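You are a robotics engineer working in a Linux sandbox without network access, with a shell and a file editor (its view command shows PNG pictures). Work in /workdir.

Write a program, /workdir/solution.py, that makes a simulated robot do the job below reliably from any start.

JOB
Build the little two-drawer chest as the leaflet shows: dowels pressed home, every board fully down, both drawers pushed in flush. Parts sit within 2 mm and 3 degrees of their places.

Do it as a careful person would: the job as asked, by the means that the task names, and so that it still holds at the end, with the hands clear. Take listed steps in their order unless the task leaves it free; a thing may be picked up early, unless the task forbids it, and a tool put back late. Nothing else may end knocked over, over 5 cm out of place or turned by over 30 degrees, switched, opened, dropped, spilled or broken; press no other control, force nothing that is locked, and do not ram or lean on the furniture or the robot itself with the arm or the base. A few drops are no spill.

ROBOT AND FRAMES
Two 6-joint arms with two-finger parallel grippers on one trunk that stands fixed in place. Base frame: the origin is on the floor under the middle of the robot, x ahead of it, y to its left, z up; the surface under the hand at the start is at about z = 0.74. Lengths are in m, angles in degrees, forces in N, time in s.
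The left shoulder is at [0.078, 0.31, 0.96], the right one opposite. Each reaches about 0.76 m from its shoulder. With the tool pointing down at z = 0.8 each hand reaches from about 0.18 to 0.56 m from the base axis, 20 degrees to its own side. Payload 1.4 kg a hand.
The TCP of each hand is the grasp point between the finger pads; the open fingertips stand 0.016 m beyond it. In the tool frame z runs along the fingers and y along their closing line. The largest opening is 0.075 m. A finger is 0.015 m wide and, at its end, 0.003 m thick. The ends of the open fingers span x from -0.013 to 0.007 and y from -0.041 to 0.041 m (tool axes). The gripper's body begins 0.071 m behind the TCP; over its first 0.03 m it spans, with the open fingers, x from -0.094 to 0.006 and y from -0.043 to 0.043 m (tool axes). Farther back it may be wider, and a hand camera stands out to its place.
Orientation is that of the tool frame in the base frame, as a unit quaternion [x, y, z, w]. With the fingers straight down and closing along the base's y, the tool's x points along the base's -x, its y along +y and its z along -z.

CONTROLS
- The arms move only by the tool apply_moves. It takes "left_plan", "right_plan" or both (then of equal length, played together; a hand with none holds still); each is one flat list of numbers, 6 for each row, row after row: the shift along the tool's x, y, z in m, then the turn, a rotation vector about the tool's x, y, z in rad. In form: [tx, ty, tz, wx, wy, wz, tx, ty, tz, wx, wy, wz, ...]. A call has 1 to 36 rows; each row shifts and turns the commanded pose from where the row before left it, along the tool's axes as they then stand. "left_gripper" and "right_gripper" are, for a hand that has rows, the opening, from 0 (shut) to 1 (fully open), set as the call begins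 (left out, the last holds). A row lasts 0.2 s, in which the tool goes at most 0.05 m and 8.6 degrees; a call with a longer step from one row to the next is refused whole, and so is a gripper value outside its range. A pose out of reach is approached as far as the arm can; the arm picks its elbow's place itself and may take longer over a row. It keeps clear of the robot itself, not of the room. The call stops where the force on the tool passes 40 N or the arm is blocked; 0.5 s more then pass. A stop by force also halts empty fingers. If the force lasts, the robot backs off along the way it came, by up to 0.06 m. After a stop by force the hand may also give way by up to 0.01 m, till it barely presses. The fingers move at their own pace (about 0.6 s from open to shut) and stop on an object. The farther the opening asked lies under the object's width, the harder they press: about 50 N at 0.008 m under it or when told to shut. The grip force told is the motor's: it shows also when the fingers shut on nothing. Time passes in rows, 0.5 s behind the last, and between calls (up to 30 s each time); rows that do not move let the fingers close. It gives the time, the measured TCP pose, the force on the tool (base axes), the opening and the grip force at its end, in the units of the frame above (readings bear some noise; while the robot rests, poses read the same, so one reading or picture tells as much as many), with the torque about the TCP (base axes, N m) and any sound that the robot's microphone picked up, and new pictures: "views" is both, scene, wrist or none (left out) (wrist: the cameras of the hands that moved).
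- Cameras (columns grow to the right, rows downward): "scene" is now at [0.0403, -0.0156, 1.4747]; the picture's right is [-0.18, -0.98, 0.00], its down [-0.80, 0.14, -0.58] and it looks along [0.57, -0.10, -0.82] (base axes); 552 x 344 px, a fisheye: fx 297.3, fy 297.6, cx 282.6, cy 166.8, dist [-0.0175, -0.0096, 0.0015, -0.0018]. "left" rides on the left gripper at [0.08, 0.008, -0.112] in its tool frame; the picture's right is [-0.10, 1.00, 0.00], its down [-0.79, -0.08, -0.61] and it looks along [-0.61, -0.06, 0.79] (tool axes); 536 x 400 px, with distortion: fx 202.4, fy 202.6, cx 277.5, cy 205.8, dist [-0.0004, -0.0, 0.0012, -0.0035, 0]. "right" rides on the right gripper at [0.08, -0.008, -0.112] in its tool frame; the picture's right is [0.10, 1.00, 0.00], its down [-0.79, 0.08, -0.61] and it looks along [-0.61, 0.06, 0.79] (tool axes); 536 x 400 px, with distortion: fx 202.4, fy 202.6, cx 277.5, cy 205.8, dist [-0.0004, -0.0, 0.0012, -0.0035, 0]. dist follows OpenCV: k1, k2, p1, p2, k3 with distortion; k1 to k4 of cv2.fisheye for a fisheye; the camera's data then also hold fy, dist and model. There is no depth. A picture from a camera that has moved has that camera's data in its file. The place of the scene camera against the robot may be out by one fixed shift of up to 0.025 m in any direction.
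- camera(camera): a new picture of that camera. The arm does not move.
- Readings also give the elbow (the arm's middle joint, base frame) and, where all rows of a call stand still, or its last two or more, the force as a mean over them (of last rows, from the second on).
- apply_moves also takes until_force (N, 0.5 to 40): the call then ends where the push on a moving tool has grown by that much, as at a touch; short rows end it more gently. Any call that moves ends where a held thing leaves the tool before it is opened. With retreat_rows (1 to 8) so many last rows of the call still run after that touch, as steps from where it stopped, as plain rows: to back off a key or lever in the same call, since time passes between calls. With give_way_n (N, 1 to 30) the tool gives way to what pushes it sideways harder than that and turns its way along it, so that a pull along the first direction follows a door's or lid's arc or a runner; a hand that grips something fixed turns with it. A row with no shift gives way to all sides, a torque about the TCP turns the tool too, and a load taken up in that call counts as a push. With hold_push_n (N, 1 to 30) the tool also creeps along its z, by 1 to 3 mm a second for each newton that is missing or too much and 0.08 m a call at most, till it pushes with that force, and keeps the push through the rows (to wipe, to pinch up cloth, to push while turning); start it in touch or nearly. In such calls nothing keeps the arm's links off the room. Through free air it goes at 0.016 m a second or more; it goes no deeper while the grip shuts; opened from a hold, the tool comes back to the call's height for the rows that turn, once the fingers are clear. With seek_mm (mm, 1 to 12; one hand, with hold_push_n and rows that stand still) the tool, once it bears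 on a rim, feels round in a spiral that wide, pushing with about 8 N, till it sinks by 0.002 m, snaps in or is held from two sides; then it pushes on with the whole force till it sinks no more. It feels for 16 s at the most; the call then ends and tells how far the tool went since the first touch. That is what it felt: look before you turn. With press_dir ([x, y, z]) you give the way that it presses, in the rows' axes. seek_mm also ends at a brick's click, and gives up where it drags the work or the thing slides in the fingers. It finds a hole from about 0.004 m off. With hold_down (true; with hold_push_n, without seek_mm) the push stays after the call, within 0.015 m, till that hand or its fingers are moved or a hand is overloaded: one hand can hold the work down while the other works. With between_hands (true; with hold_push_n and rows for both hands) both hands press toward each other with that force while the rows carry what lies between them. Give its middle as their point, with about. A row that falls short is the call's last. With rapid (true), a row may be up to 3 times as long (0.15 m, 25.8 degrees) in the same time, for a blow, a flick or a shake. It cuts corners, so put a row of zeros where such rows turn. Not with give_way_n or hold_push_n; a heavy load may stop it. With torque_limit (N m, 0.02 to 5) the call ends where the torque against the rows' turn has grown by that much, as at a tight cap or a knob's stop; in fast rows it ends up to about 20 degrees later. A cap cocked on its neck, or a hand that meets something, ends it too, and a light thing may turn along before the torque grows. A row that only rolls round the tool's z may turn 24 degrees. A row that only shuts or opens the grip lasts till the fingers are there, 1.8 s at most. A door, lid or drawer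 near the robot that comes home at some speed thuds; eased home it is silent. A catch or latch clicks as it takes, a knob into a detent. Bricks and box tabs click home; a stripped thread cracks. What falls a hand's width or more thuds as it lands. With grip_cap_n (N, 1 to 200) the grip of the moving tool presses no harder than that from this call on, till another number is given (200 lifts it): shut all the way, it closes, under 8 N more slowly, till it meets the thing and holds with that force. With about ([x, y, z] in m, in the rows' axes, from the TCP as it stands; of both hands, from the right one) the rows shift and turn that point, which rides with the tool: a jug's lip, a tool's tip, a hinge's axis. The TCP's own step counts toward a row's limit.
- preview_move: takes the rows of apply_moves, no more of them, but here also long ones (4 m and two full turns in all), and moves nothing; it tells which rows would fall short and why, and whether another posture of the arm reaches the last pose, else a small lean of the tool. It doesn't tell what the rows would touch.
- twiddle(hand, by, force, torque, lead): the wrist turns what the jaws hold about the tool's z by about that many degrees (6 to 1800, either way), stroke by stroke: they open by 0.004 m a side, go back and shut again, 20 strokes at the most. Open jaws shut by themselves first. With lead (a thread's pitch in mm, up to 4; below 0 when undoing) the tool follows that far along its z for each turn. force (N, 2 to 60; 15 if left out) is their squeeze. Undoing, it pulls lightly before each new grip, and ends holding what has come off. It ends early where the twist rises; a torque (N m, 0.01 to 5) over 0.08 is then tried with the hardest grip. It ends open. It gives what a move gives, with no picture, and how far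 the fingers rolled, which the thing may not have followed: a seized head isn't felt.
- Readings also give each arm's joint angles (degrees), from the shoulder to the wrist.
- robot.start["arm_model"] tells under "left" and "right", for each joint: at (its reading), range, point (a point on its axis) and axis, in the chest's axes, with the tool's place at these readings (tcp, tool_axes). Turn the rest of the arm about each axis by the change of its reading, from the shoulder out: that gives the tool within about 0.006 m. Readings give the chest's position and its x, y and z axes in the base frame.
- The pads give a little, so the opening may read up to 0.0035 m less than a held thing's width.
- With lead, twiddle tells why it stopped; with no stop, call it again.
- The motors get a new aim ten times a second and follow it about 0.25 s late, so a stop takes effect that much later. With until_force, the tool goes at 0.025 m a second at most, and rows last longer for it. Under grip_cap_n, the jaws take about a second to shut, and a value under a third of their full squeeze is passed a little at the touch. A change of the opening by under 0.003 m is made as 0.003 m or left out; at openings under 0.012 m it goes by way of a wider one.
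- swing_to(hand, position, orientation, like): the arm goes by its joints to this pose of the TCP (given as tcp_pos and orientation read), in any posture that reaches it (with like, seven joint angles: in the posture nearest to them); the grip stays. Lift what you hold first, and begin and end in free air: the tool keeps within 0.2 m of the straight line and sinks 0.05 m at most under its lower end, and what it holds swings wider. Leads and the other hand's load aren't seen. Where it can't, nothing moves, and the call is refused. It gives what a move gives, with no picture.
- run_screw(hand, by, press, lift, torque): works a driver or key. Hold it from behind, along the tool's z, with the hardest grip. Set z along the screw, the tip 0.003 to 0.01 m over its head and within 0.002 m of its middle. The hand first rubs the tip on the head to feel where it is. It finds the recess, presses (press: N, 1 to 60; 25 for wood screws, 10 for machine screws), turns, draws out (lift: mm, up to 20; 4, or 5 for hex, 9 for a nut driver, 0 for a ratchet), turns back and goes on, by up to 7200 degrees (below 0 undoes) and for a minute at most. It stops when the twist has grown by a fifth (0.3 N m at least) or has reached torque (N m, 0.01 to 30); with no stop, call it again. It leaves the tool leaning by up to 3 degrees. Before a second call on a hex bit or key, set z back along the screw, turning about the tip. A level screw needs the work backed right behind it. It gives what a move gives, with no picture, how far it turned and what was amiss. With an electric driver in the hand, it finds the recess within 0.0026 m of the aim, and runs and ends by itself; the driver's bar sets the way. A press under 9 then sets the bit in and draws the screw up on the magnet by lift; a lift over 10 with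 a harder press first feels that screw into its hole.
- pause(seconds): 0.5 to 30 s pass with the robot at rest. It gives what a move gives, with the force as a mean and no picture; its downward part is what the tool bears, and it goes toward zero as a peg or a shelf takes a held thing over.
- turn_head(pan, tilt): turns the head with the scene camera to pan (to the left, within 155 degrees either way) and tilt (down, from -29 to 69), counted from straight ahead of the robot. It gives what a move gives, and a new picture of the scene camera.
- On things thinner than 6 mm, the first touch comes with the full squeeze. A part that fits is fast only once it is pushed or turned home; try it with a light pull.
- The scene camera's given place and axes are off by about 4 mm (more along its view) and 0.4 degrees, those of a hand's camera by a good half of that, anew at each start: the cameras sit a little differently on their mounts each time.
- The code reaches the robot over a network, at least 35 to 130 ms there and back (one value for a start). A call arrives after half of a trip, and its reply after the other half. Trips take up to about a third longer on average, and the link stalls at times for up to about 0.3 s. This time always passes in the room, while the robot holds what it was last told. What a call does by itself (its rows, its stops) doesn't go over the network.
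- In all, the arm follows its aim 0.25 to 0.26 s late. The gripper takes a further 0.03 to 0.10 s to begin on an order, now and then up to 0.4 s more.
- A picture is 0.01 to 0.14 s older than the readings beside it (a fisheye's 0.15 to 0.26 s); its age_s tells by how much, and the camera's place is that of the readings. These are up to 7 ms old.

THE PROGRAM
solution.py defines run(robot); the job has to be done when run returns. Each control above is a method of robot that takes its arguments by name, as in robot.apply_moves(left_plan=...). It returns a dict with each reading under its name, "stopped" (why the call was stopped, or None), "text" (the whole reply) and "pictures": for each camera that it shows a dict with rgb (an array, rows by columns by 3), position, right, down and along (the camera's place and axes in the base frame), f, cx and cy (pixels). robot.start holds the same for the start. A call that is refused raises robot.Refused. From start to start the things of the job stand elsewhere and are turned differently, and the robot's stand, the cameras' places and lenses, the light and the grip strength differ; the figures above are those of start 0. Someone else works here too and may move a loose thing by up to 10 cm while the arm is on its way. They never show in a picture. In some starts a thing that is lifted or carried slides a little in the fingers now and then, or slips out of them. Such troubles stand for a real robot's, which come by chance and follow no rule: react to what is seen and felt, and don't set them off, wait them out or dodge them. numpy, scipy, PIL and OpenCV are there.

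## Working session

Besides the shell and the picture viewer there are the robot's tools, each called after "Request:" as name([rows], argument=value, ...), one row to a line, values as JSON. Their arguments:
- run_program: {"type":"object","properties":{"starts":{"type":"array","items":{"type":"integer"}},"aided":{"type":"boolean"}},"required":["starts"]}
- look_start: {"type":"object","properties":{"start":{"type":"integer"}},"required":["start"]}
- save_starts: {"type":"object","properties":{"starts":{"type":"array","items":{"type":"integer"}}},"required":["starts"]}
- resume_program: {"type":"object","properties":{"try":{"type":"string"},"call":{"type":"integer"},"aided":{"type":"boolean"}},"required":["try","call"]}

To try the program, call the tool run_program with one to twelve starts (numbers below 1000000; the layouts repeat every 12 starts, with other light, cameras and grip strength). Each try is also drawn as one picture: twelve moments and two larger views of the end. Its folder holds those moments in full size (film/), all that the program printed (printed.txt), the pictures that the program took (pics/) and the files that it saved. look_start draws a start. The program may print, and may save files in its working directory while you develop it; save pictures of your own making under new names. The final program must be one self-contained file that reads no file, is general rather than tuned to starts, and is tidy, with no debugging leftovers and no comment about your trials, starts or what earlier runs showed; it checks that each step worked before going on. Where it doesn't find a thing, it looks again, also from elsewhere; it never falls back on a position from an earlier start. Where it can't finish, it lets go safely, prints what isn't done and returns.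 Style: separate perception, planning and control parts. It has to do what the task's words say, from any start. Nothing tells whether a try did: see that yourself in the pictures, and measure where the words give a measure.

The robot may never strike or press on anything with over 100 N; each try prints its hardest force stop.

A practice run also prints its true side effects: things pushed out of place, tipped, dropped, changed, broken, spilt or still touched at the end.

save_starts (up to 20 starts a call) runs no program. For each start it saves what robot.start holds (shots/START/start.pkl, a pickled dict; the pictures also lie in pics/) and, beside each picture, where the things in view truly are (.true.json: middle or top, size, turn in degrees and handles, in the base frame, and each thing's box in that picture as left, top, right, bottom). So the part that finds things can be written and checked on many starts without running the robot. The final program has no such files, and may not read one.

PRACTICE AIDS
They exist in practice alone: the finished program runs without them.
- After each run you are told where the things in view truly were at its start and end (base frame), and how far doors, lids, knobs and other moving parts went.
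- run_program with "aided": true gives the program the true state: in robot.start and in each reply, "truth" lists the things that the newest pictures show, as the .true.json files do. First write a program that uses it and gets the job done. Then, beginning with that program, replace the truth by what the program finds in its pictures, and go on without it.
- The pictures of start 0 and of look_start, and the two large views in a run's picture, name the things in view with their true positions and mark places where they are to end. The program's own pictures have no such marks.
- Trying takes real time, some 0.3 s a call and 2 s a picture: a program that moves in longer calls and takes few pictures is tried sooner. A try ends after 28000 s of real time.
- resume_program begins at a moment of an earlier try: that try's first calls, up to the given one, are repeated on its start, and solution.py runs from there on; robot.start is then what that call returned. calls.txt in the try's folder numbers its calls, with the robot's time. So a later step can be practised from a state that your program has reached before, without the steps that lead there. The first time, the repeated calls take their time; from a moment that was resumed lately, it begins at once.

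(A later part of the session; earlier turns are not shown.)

```bash
cd /workdir; ls dev runs; cat dev/lib0.py dev/kin.py dev/bot1.py
```

```text
dev:
bot1.py
e1.py
e2.py
e3.py
e4.py
e5.py
e6.py
e7.py
fitkin.py
kin.py
lib0.py
mont.py

runs:
002_start3
003_start0
004_start0
005_start0
006_start0
007_start0
008_start0
009_start1
009_start15
009_start3
010_start0
010_start1
010_start10
010_start11
010_start2
010_start3
010_start4
010_start5
010_start6
010_start7
010_start8
010_start9
import numpy as np, cv2, pickle, time, os
from scipy.spatial.transform import Rotation as Rot
np.set_printoptions(precision=4, suppress=True, linewidth=200)
def T_of(p, q):
    T=np.eye(4); T[:3,:3]=Rot.from_quat(q).as_matrix(); T[:3,3]=p; return T
def mk(p,R):
    T=np.eye(4); T[:3,:3]=R; T[:3,3]=p; return T
DOWN=np.diag([-1.,1,-1])
def rot(axis,deg):
    a=np.array({'x':[1,0,0],'y':[0,1,0],'z':[0,0,1]}[axis] if isinstance(axis,str) else axis,float)
    return Rot.from_rotvec(a/np.linalg.norm(a)*np.radians(deg)).as_matrix()
def ori(az,tilt,roll=0):
    return rot('z',az)@rot('y',-tilt)@DOWN@rot('z',roll)
def rows_between(A,B,step=0.04,turn=7.5):
    d=np.linalg.norm(B[:3,3]-A[:3,3]); w=Rot.from_matrix(A[:3,:3].T@B[:3,:3]).as_rotvec()
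    n=max(1,int(np.ceil(max(d/step,np.degrees(np.linalg.norm(w))/turn))))
    out=[];R=A[:3,:3]
    for i in range(n):
        out.append(np.r_[R.T@(B[:3,3]-A[:3,3])/n,w/n]); R=R@Rot.from_rotvec(w/n).as_matrix()
    return out
class Bot:
    def __init__(s,robot):
        s.r=robot; s.last=robot.start; s.log=[('start',{},robot.start)]
        s.cmd={h:s.pose(h) for h in('left','right')}
    def pose(s,h): return T_of(s.last[h+'_tcp_pos'],s.last[h+'_orientation'])
    def call(s,name,**k):
        r=getattr(s.r,name)(**k); s.log.append((name,k,r))
        if 'left_tcp_pos' in r: s.last=r
        return r
    def go(s,h,p,R,step=0.04,turn=7.5,pad=0,**k):
        B=mk(p,R); rows=rows_between(s.cmd[h],B,step,turn)+[np.zeros(6)]*pad
        r=s.call('apply_moves',**{h+'_plan':[float(v) for v in np.concatenate(rows)]},**k)
        s.cmd[h]=B; P=s.pose(h)
        print(h,'t',r['t'],'cmd',np.array(p),'err mm',((P[:3,3]-B[:3,3])*1000).round(1),'deg',np.degrees(Rot.from_matrix(P[:3,:3]@R.T).as_rotvec()).round(1),'F',r[h+'_wrist_force'],'q',r[h+'_joint angles'],'w',r[h+'_width'],'stop',r['stopped'])
        return r
    def save(s): pickle.dump(s.log,open('log.pkl','wb'))
L1,L2,A2,L4,L6,OX,R0=0.264,0.2531,0.2398,0.0748,0.1654,0.0441,0.0191
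def Rz(a): c,s=np.cos(a),np.sin(a); return np.array([[c,-s,0],[s,c,0],[0,0,1]])
def Ry(a): c,s=np.cos(a),np.sin(a); return np.array([[c,0,s],[0,1,0],[-s,0,c]])
def Rx(a): c,s=np.cos(a),np.sin(a); return np.array([[1,0,0],[0,c,-s],[0,s,c]])
BASE={'left':np.array([0.06,0.3,0.96]),'right':np.array([0.06,-0.3,0.96])}
def qread(r,h):
    q=r[h+'_joint angles']; sg=-1 if h=='left' else 1
    return np.radians([sg*q[0],q[1],q[3],q[4],sg*(q[5]-90),sg*q[6]])
def fk(q,h):
    R=Rz(q[0]); p=BASE[h]+R@[R0,0,0]
    R=R@Ry(q[1]); p=p+R@[0,0,L1]
    R=R@Ry(q[2]); p=p+R@Ry(-A2)@[0,0,L2]
    R=R@Ry(q[3]); p=p+R@[0,0,L4]
    R=R@Rx(q[4])@Rz(q[5]); p=p+R@[OX,0,L6]
    return mk(p,R)
def ik(T,h):
    R=T[:3,:3]; W=T[:3,3]-R@[OX,0,L6]-BASE[h]
    q0=np.arctan2(W[1],W[0]); M=Rz(-q0)@R
    q4=-np.arcsin(np.clip(M[1,2],-1,1)); ph=np.arctan2(M[0,2],M[2,2])%(2*np.pi)
    q5=np.arctan2(M[1,0],M[1,1])
    r=np.hypot(W[0],W[1])-R0-L4*np.sin(ph); z=W[2]-L4*np.cos(ph)
    c=(r*r+z*z-L1*L1-L2*L2)/(2*L1*L2)
    if abs(c)>1: return None
    e=np.arccos(c); q1=np.arctan2(r,z)-np.arctan2(L2*np.sin(e),L1+L2*np.cos(e))
    q2=e+A2
    return np.array([q0,q1,q2,ph-q1-q2,q4,q5])
QLO=np.radians([-140,-80,26,-82,-82,-112]); QHI=np.radians([140,112,168,82,82,112])
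def ok(q): return q is not None and (q>=QLO).all() and (q<=QHI).all()
def delta(A,B):
    return np.r_[A[:3,:3].T@(B[:3,3]-A[:3,3]),Rot.from_matrix(A[:3,:3].T@B[:3,:3]).as_rotvec()]
def jpath(A,B,h,step=0.04,turn=7.5):
    qa,qb=ik(A,h),ik(B,h)
    assert qa is not None and ok(qb),('unreachable',B[:3,3],None if qb is None else np.degrees(qb))
    for n in range(1,200):
        P=[A]+[fk(qa+(qb-qa)*(i+1)/n,h) for i in range(n)]
        D=np.array([delta(P[i],P[i+1]) for i in range(n)])
        if np.linalg.norm(D[:,:3],axis=1).max()<=step and np.degrees(np.linalg.norm(D[:,3:],axis=1)).max()<=turn: return list(D)
def jgo(s,h,p,R,step=0.04,turn=7.5,pad=0,**k):
    p=np.array(p,float)
    for i in range(30):
        if ok(ik(mk(p,R),h)): break
        d=(BASE[h]-p)*[1,1,0]; p=p+0.005*d/np.linalg.norm(d)
    B=mk(p,R); rows=jpath(s.cmd[h],B,h,step,turn)+[np.zeros(6)]*pad
    while len(rows)>36:
        s.call('apply_moves',**{h+'_plan':[float(v) for v in np.concatenate(rows[:30])]}); rows=rows[30:]
    r=s.call('apply_moves',**{h+'_plan':[float(v) for v in np.concatenate(rows)]},**k)
    s.cmd[h]=B; s.rep(h,r); return r
def rep(s,h,r):
    P=s.pose(h);B=s.cmd[h]
    qc=ik(B,h)
    print(len(s.log)-1,h[0],'t',r['t'],'cmd',B[:3,3],'err',((P[:3,3]-B[:3,3])*1000).round(1),'dq',None if qc is None else np.degrees(qread(r,h)-qc).round(1),'F',r[h+'_wrist_force'],'w',r[h+'_width'],r['stopped'] or '',[ (k,v) for k,v in r.items() if k not in s.r.start and k not in('truth',) and 'allow a turn' not in k and 'mean force' not in k and 'stopped in' not in k] or '')
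def lgo(s,h,p,R=None,step=0.04,turn=7.5,pad=0,**k):
    B=mk(p,s.cmd[h][:3,:3] if R is None else R); rows=rows_between(s.cmd[h],B,step,turn)+[np.zeros(6)]*pad
    r=s.call('apply_moves',**{h+'_plan':[float(v) for v in np.concatenate(rows)]},**k)
    s.cmd[h]=B; s.rep(h,r); return r
def rel(s,h,d,**k): return s.lgo(h,s.cmd[h][:3,3]+np.array(d),**k)
Bot.jgo=jgo;Bot.rep=rep;Bot.lgo=lgo;Bot.rel=rel
def qgo(s,h,q,n=1,pad=0,quiet=False,**k):
    qa=ik(s.cmd[h],h); P=[s.cmd[h]]+[fk(qa+(q-qa)*(i+1)/n,h) for i in range(n)]
    rows=[delta(P[i],P[i+1]) for i in range(n)]+[np.zeros(6)]*pad
    r=s.call('apply_moves',**{h+'_plan':[float(v) for v in np.concatenate(rows)]},**k)
    s.cmd[h]=P[-1]
    if not quiet: s.rep(h,r)
    return r
def tr(s,*names):
    for t in s.last.get('truth',[]):
        if any(n in t['name'] for n in names): print('    T',t['name'],t['centre'],t['yaw'],t['tilt'],t['foot_top_z'])
Bot.qgo=qgo;Bot.tr=tr
def look_pose(h,cam_pos,target,up=(0,0,1),u=0.0,v=0.0):
    # tool pose that puts the camera at cam_pos with target at the normalised picture place (u, v)
    sg=1 if h=='left' else -1
    Rc=np.array([[-0.10*sg,1,0],[-0.79,-0.08*sg,-0.61],[-0.61,-0.06*sg,0.79]]).T
    U,S,V=np.linalg.svd(Rc); Rc=U@V
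    a=np.array(target,float)-cam_pos; a/=np.linalg.norm(a)
    d=np.array(up,float)-a*(a@np.array(up,float)); d/=np.linalg.norm(d)
    Rw=np.array([np.cross(d,a),d,a]).T
    ray=np.array([u,v,1.]); ray/=np.linalg.norm(ray)
    Rw=Rw@Rot.align_vectors([[0,0,1]],[ray])[0].as_matrix()
    R=Rw@Rc.T
    return np.array(cam_pos)-R@[0.08,0.008*sg,-0.112],R
```

View /workdir/start0/pics/000_scene.png

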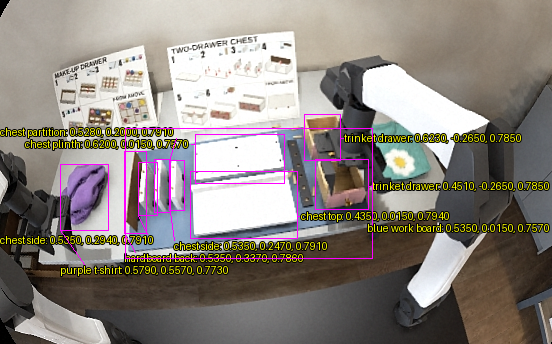

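```bash
cd /workdir; ls runs/005_start0/pics runs/009_start1/pics | head -100; cat dev/mont.py; cat dev/e6.py dev/e7.py; cat shots/0/pics/000_scene.true.json | head -c 3000
```

```text
runs/005_start0/pics:
000_left.json
000_left.png
000_right.json
000_right.png
000_scene.json
000_scene.png
002_right.json
002_right.png
003_right.json
003_right.png
007_left.json
007_left.png
009_left.json
009_left.png
011_right.json
011_right.png
013_right.json
013_right.png
055_right.json
055_right.png
056_right.json
056_right.png
060_right.json
060_right.png

runs/009_start1/pics:
000_left.json
000_left.png
000_right.json
000_right.png
000_scene.json
000_scene.png
002_right.json
002_right.png
004_right.json
004_right.png
005_right.json
005_right.png
007_right.json
007_right.png
008_right.json
008_right.png
010_right.json
010_right.png
011_right.json
011_right.png
013_right.json
013_right.png
014_right.json
014_right.png
015_right.json
015_right.png
017_right.json
017_right.png
019_right.json
019_right.png
020_right.json
020_right.png
022_right.json
022_right.png
023_right.json
023_right.png
025_right.json
025_right.png
026_right.json
026_right.png
027_right.json
027_right.png
029_right.json
029_right.png
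030_right.json
030_right.png
031_right.json
031_right.png
033_right.json
033_right.png
036_left.json
036_left.png
037_left.json
037_left.png
038_left.json
038_left.png
040_left.json
040_left.png
041_left.json
041_left.png
042_left.json
042_left.png
044_left.json
044_left.png
045_left.json
045_left.png
047_left.json
047_left.png
048_left.json
048_left.png
049_left.json
049_left.png
051_left.json
import sys,cv2,numpy as np
# usage: mont.py out scale cols files...   (hand pictures are turned upright)
out,sc,cols=sys.argv[1],float(sys.argv[2]),int(sys.argv[3])
ims=[]
for f in sys.argv[4:]:
    im=cv2.imread(f)
    if ('left' in f.split('/')[-1] or 'right' in f.split('/')[-1]): im=im[::-1,::-1]
    im=cv2.resize(im,None,fx=sc,fy=sc,interpolation=cv2.INTER_CUBIC if sc>1 else cv2.INTER_AREA)
    cv2.putText(im,f.split('/')[-1][:-4],(5,15),0,0.5,(0,255,255),1); ims.append(im)
H=max(i.shape[0] for i in ims);W=max(i.shape[1] for i in ims)
ims=[cv2.copyMakeBorder(i,0,H-i.shape[0],0,W-i.shape[1],0) for i in ims]
while len(ims)%cols: ims.append(np.zeros_like(ims[0]))
cv2.imwrite(out,np.vstack([np.hstack(ims[r:r+cols]) for r in range(0,len(ims),cols)]))
def run(robot):
    b=Bot(robot)
    tr={t['name']:t for t in robot.start['truth']}
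    P=np.array(tr['chest plinth']['centre'])
    rng=np.random.default_rng(1)
    park={'left':[0.3,0.5,0.97],'right':[0.3,-0.5,0.97]}
    try:
        for h,o in (('right','left'),('left','right')):
            b.jgo(o,park[o],ori(0,15),**{o+'_gripper':0})
            n=0; sg=1 if h=='left' else -1
            while n<22:
                p=np.array([rng.uniform(0.42,0.72),P[1]+rng.uniform(-0.25,0.25),rng.uniform(0.86,0.98)])
                R=ori(rng.uniform(-90,90),rng.uniform(0,45),rng.uniform(-100,100))
                T=mk(p,R); q=ik(T,h)
                if not ok(q) or abs(q[5])>1.7: continue
                pts=(R@np.array([[0.08,0,-0.112],[-0.094,0.045,-0.07],[-0.094,-0.045,-0.07]]).T).T+p
                if pts[:,2].min()<0.88: continue
                c=pts[0]; al=R@[-0.61,0,0.79]; dn=R@[-0.79,0,-0.61]; rt=R@[0,1,0]
                H=P+np.array([[sx*0.04,sy*0.1275,0] for sx in(-1,1) for sy in(-1,0,1)])-c
                u,v=H@rt/(H@al),H@dn/(H@al)
                vis=(H@al>0)&(abs(u)<1.2)&(v>-0.95)&((v<-0.15)|((abs(u)>0.3)&(v<0.1))|((abs(u)>0.55)&(v<0.9)))
                if vis.sum()<5: continue
                try: rows=jpath(b.cmd[h],T,h)
                except AssertionError: continue
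                qa=ik(b.cmd[h],h); low=1
                for s in np.linspace(0,1,12):
                    M=fk(qa+(q-qa)*s,h); low=min(low,((M[:3,:3]@np.array([[0,0,0],[0.08,0,-0.112],[-0.094,0.045,-0.07],[-0.094,-0.045,-0.07]]).T).T+M[:3,3])[:,2].min())
                if low<0.855: continue
                r=b.jgo(h,p,R,pad=1,views='wrist',**{h+'_gripper':0}); n+=1
                if r['stopped'] or any('out of reach' in k for k in r): b.cmd[h]=b.pose(h)
        b.jgo('left',park['left'],ori(0,15),views='scene')
    finally: b.save()
def run(robot):
    b=Bot(robot); b.rep=lambda h,r:None
    tr={t['name']:t for t in robot.start['truth']}
    P=np.array(tr['chest plinth']['centre']); y=P[1]; x=P[0]-0.085
    try:
        b.jgo('left',[0.28,0.53,0.97],ori(20,15),left_gripper=0)
        b.jgo('right',[0.28,-0.53,0.97],ori(-20,15),right_gripper=0)
        b.call('turn_head',pan=float(np.degrees(np.arctan2(y-0.05,0.5))),tilt=55)
        h='right'
        b.jgo(h,[x-0.02,y-0.2,0.93],ori(10,10),views='wrist',pad=1)
        b.jgo(h,[x+0.10,y-0.17,0.92],ori(10,25),views='wrist',pad=1)
        b.jgo(h,[x+0.2,y-0.15,0.92],ori(15,40),views='wrist',pad=1)
        b.jgo(h,[x+0.0,y-0.10,0.90],ori(20,10,-60),views='wrist',pad=1)
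        b.jgo(h,[x-0.1,y-0.13,0.87],ori(70,30,0),views='wrist',pad=1)
        b.jgo(h,[x+0.10,y-0.25,0.92],ori(10,25,60),views='wrist',pad=1)
    finally: b.save()
{"time_s": 0.0, "things": [{"name": "chest plinth", "centre": [0.62, 0.015, 0.757], "size": [0.27, 0.135, 0.017], "yaw": -90.0, "tilt": 0, "foot_top_z": [0.749, 0.766], "box": [195, 134, 284, 183]}, {"name": "chest side", "centre": [0.535, 0.294, 0.791], "size": [0.015, 0.135, 0.084], "yaw": -90.0, "tilt": 0, "foot_top_z": [0.749, 0.833], "box": [138, 162, 157, 215]}, {"name": "chest partition", "centre": [0.528, 0.2, 0.791], "size": [0.015, 0.122, 0.084], "yaw": -90.0, "tilt": 0, "foot_top_z": [0.749, 0.833], "box": [169, 160, 184, 210]}, {"name": "chest side", "centre": [0.535, 0.247, 0.791], "size": [0.015, 0.135, 0.084], "yaw": -90.0, "tilt": 0, "foot_top_z": [0.749, 0.833], "box": [154, 159, 170, 212]}, {"name": "hardboard back", "centre": [0.535, 0.337, 0.786], "size": [0.249, 0.003, 0.074], "yaw": 0.0, "tilt": 0, "foot_top_z": [0.749, 0.823], "box": [124, 151, 146, 233]}, {"name": "chest top", "centre": [0.435, 0.015, 0.794], "size": [0.27, 0.135, 0.041], "yaw": -90.0, "tilt": 0, "foot_top_z": [0.774, 0.815], "box": [190, 171, 297, 238]}, {"name": "trinket drawer", "centre": [0.451, -0.265, 0.785], "size": [0.111, 0.139, 0.073], "yaw": -90.0, "tilt": 0, "foot_top_z": [0.749, 0.822], "box": [315, 159, 368, 209]}, {"name": "trinket drawer", "centre": [0.623, -0.265, 0.785], "size": [0.111, 0.139, 0.073], "yaw": -90.0, "tilt": 0, "foot_top_z": [0.749, 0.822], "box": [304, 114, 340, 160]}, {"name": "fluted dowel", "centre": [0.51, -0.143, 0.753], "size": [0.008, 0.008, 0.03], "yaw": 88.0, "tilt": 90, "foot_top_z": [0.749, 0.757]}, {"name": "fluted dowel", "centre": [0.46, -0.189, 0.753], "size": [0.008, 0.008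, 0.03], "yaw": 73.0, "tilt": 90, "foot_top_z": [0.749, 0.757]}, {"name": "fluted dowel", "centre": [0.709, -0.187, 0.753], "size": [0.008, 0.008, 0.03], "yaw": 15.0, "tilt": 90, "foot_top_z": [0.749, 0.757]}, {"name": "fluted dowel", "centre": [0.67, -0.186, 0.753], "size": [0.008, 0.008, 0.03], "yaw": -4.0, "tilt": 90, "foot_top_z": [0.749, 0.757]}, {"name": "fluted dowel", "centre": [0.737, -0.126, 0.744], "size": [0.008, 0.008, 0.03], "yaw": 5.0, "tilt": 90, "foot_top_z": [0.74, 0.748]}, {"name": "fluted dowel", "centre": [0.534, -0.136, 0.753], "size": [0.008, 0.008, 0.03], "yaw": 57.0, "tilt": 90, "foot_top_z": [0.749, 0.757]}, {"name": "blue work board", "centre": [0.535, 0.015, 0.757], "size": [0.7, 0.36, 0.034], "yaw": -90.0, "tilt": 0, "foot_top_z": [0.74, 0.774], "box": [125, 128, 372, 258]}, {"name": "purple t-shirt", "centre": [0.579, 0.557, 0.773], "corners": [[0.458, 0.578, 0.75], [0.622, 0.468, 0.785], [0.674, 0.53, 0.764], [0.57, 0.682, 0.745]], "top_z": 0.833, "own_corners": [[0.601, 0.501, 0.741], [0.554, 0.551, 0.741], [0.59, 0.663, 0.744], [0.615, 0.585, 0.741]], "lies_open": 0.18, "neck": [0.609, 0.57, 0.802], "box": [60, 164, 108, 230]}]}
```

```bash
cd /workdir; python3 dev/mont.py /tmp/a.png 1.5 2 runs/005_start0/pics/002_right.png runs/005_start0/pics/003_right.png runs/005_start0/pics/007_left.png runs/005_start0/pics/009_left.png
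```

```text
(no output)
```

View /tmp/a.png

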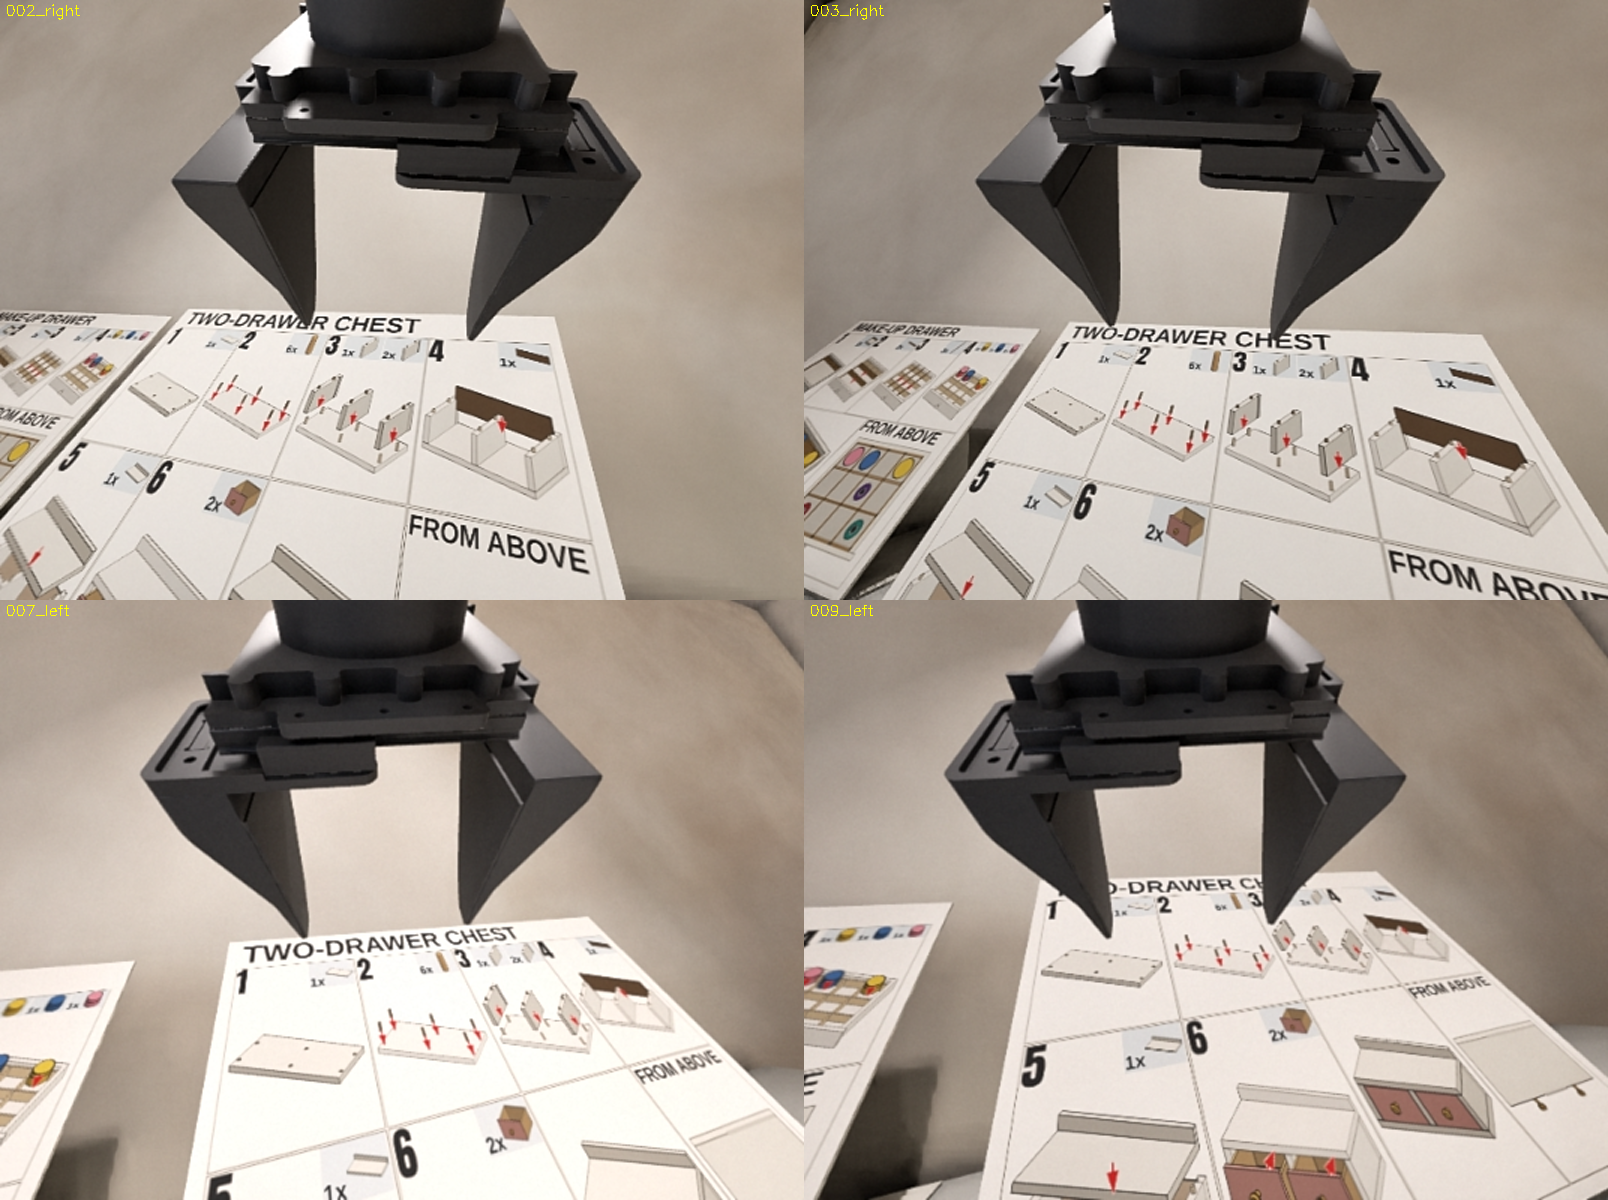

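```bash
cd /workdir; ls runs/010_start0/pics/*.png; python3 dev/mont.py /tmp/a.png 1 3 $(ls runs/010_start0/pics/*_right.png | tail -6); python3 dev/mont.py /tmp/b.png 1 3 $(ls runs/009_start1/pics/*_left.png | sed -n '2,7p')
```

```text
runs/010_start0/pics/000_left.png
runs/010_start0/pics/000_right.png
runs/010_start0/pics/000_scene.png
runs/010_start0/pics/003_scene.png
runs/010_start0/pics/004_right.png
runs/010_start0/pics/005_right.png
runs/010_start0/pics/006_right.png
runs/010_start0/pics/008_right.png
runs/010_start0/pics/009_right.png
runs/010_start0/pics/010_right.png
```

View /tmp/a.png

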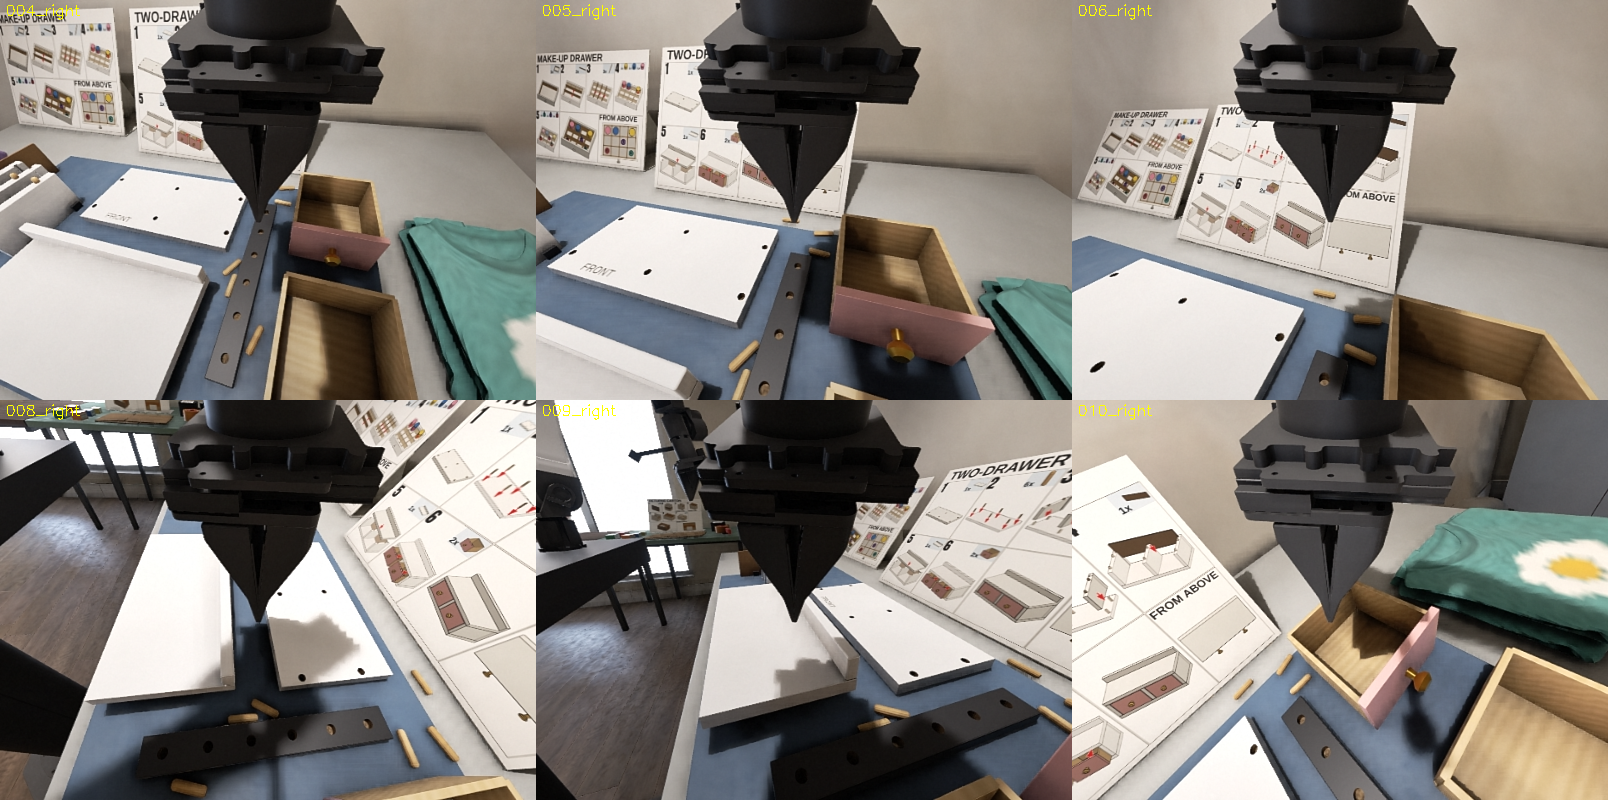

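View /tmp/b.png

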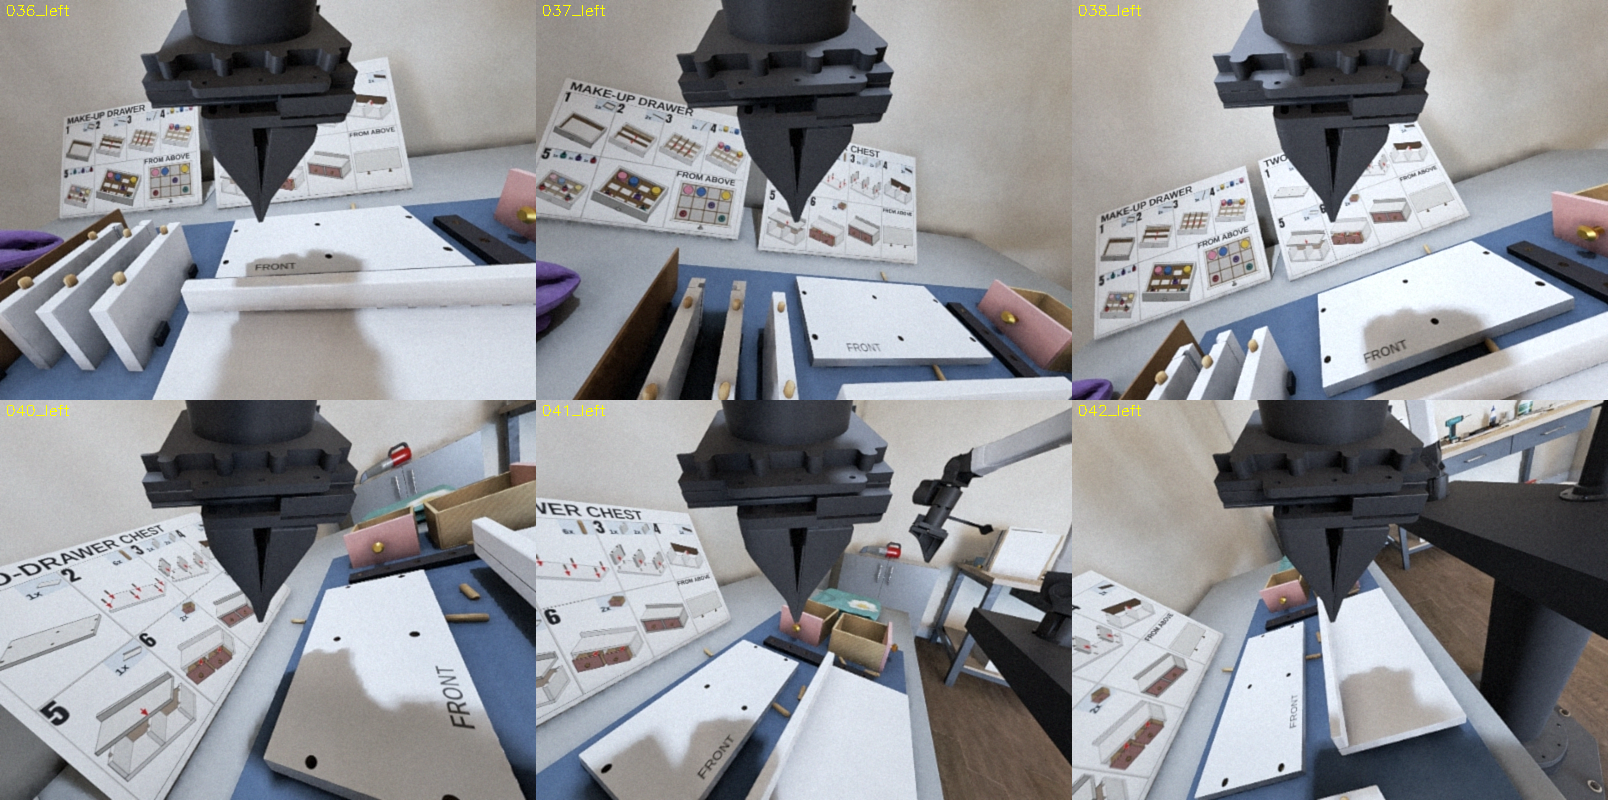

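```bash
cd /workdir; python3 - <<'E'
import pickle,numpy as np
L=pickle.load(open('runs/009_start1/log.pkl','rb'))
n,k,r=L[4]
for kk,v in r.items():
    if kk=='pictures':
        for c,p in v.items(): print(c,{a:(b if a!='rgb' else b.shape) for a,b in p.items()})
    elif kk in('text','truth'): pass
    else: print(kk,v)
print(L[0][2]['pictures']['scene'].keys())
print([ (t['name'],t['centre'],t['yaw']) for t in L[0][2]['truth'] if 'plinth' in t['name'] or 'board' in t['name']])
E
python3 dev/mont.py /tmp/a.png 1.5 2 runs/007_start0/pics/005_left.png runs/007_start0/pics/010_left.png
```

```text
stopped None
t 12.8
left_tcp_pos [0.2989, 0.4995, 0.9693]
left_orientation [-0.002, 0.992, -0.002, 0.124]
left_wrist_force [1.4, 0.2, -0.2]
left_ft_torque [-0.02, 0.03, 0.04]
left_width 0.0
left_grasp_force 38.0
left_joint angles [-39.8, 5.9, 0.0, 99.8, 63.4, 80.7, -38.7]
left_elbow [0.0962, 0.33, 1.223]
right_tcp_pos [0.4464, -0.0474, 0.9757]
right_orientation [0.856, -0.402, 0.137, -0.296]
right_wrist_force [2.8, 1.3, 0.6]
right_ft_torque [-0.03, 0.02, -0.03]
right_width 0.0
right_grasp_force 39.3
right_joint angles [38.2, 9.7, 0.0, 106.7, 25.5, 88.9, -91.1]
right_elbow [0.111, -0.26, 1.22]
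right joints allow a turn about the tool's z of [220.0, -20.0]
chest position [0.0001, -0.0001, 0.9602]
chest axes [[1.0, 0.0, 0.0], [0.0, 1.0, 0.0], [0.0, 0.0, 1.0]]
head pan, tilt [-12.5, 42.3]
right {'position': array([ 0.4493, -0.1488,  1.069 ]), 'right': array([-0.5406, -0.5746, -0.6144]), 'down': array([-0.8396,  0.3235,  0.4363]), 'along': array([-0.0519,  0.7518, -0.6574]), 'f': 202.4, 'cx': 277.5, 'cy': 205.8, 'fy': 202.6, 'dist': array([-0.0004, -0.    ,  0.0012, -0.0035,  0.    ]), 'model': 'radial', 'age_s': 0.025, 'rgb': (400, 536, 3)}
dict_keys(['position', 'right', 'down', 'along', 'f', 'cx', 'cy', 'fy', 'dist', 'model', 'age_s', 'rgb'])
[('chest plinth', [0.585, 0.1, 0.757], -90.0), ('hardboard back', [0.5, 0.422, 0.786], 0.0), ('blue work board', [0.5, 0.1, 0.757], -90.0)]
```

View /tmp/a.png

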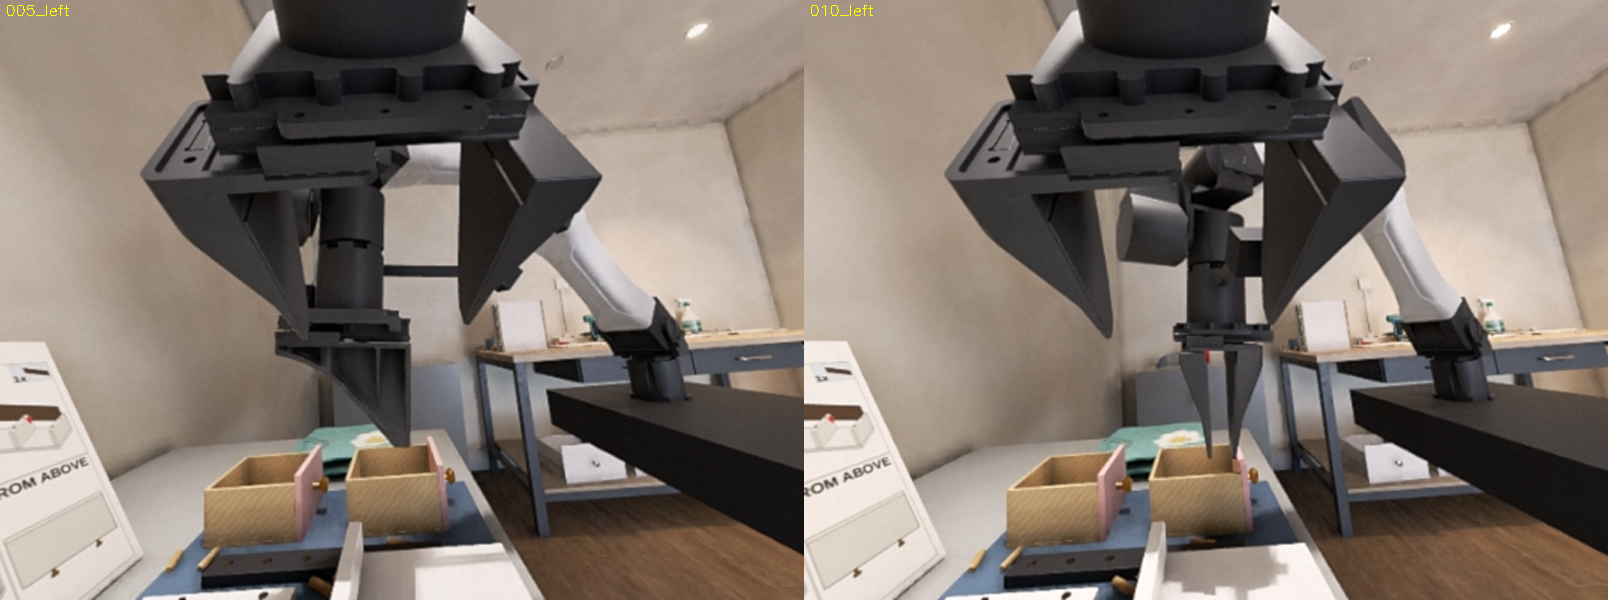

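```bash
cd /workdir; cat > dev/crop.py <<'E'
import sys,cv2,numpy as np
# usage: crop.py out scale cols file:x0,y0,w,h ...  (coordinates in the upright picture)
out,sc,cols=sys.argv[1],float(sys.argv[2]),int(sys.argv[3]); ims=[]
for a in sys.argv[4:]:
    f,c=a.split(':'); x,y,w,h=map(int,c.split(',')); im=cv2.imread(f)
    if 'scene' not in f: im=im[::-1,::-1]
    ims.append(cv2.resize(im[y:y+h,x:x+w],None,fx=sc,fy=sc,interpolation=cv2.INTER_CUBIC))
H=max(i.shape[0] for i in ims);W=max(i.shape[1] for i in ims)
ims=[cv2.copyMakeBorder(i,0,H-i.shape[0],0,W-i.shape[1],0) for i in ims]
while len(ims)%cols: ims.append(np.zeros_like(ims[0]))
cv2.imwrite(out,np.vstack([np.hstack(ims[r:r+cols]) for r in range(0,len(ims),cols)]))
E
python3 dev/crop.py /tmp/a.png 4 2 runs/009_start1/pics/037_left.png:100,260,200,140 runs/009_start1/pics/036_left.png:0,220,200,160 runs/010_start0/pics/005_right.png:150,250,200,150 runs/010_start0/pics/008_right.png:220,240,220,150
```

```text
(no output)
```

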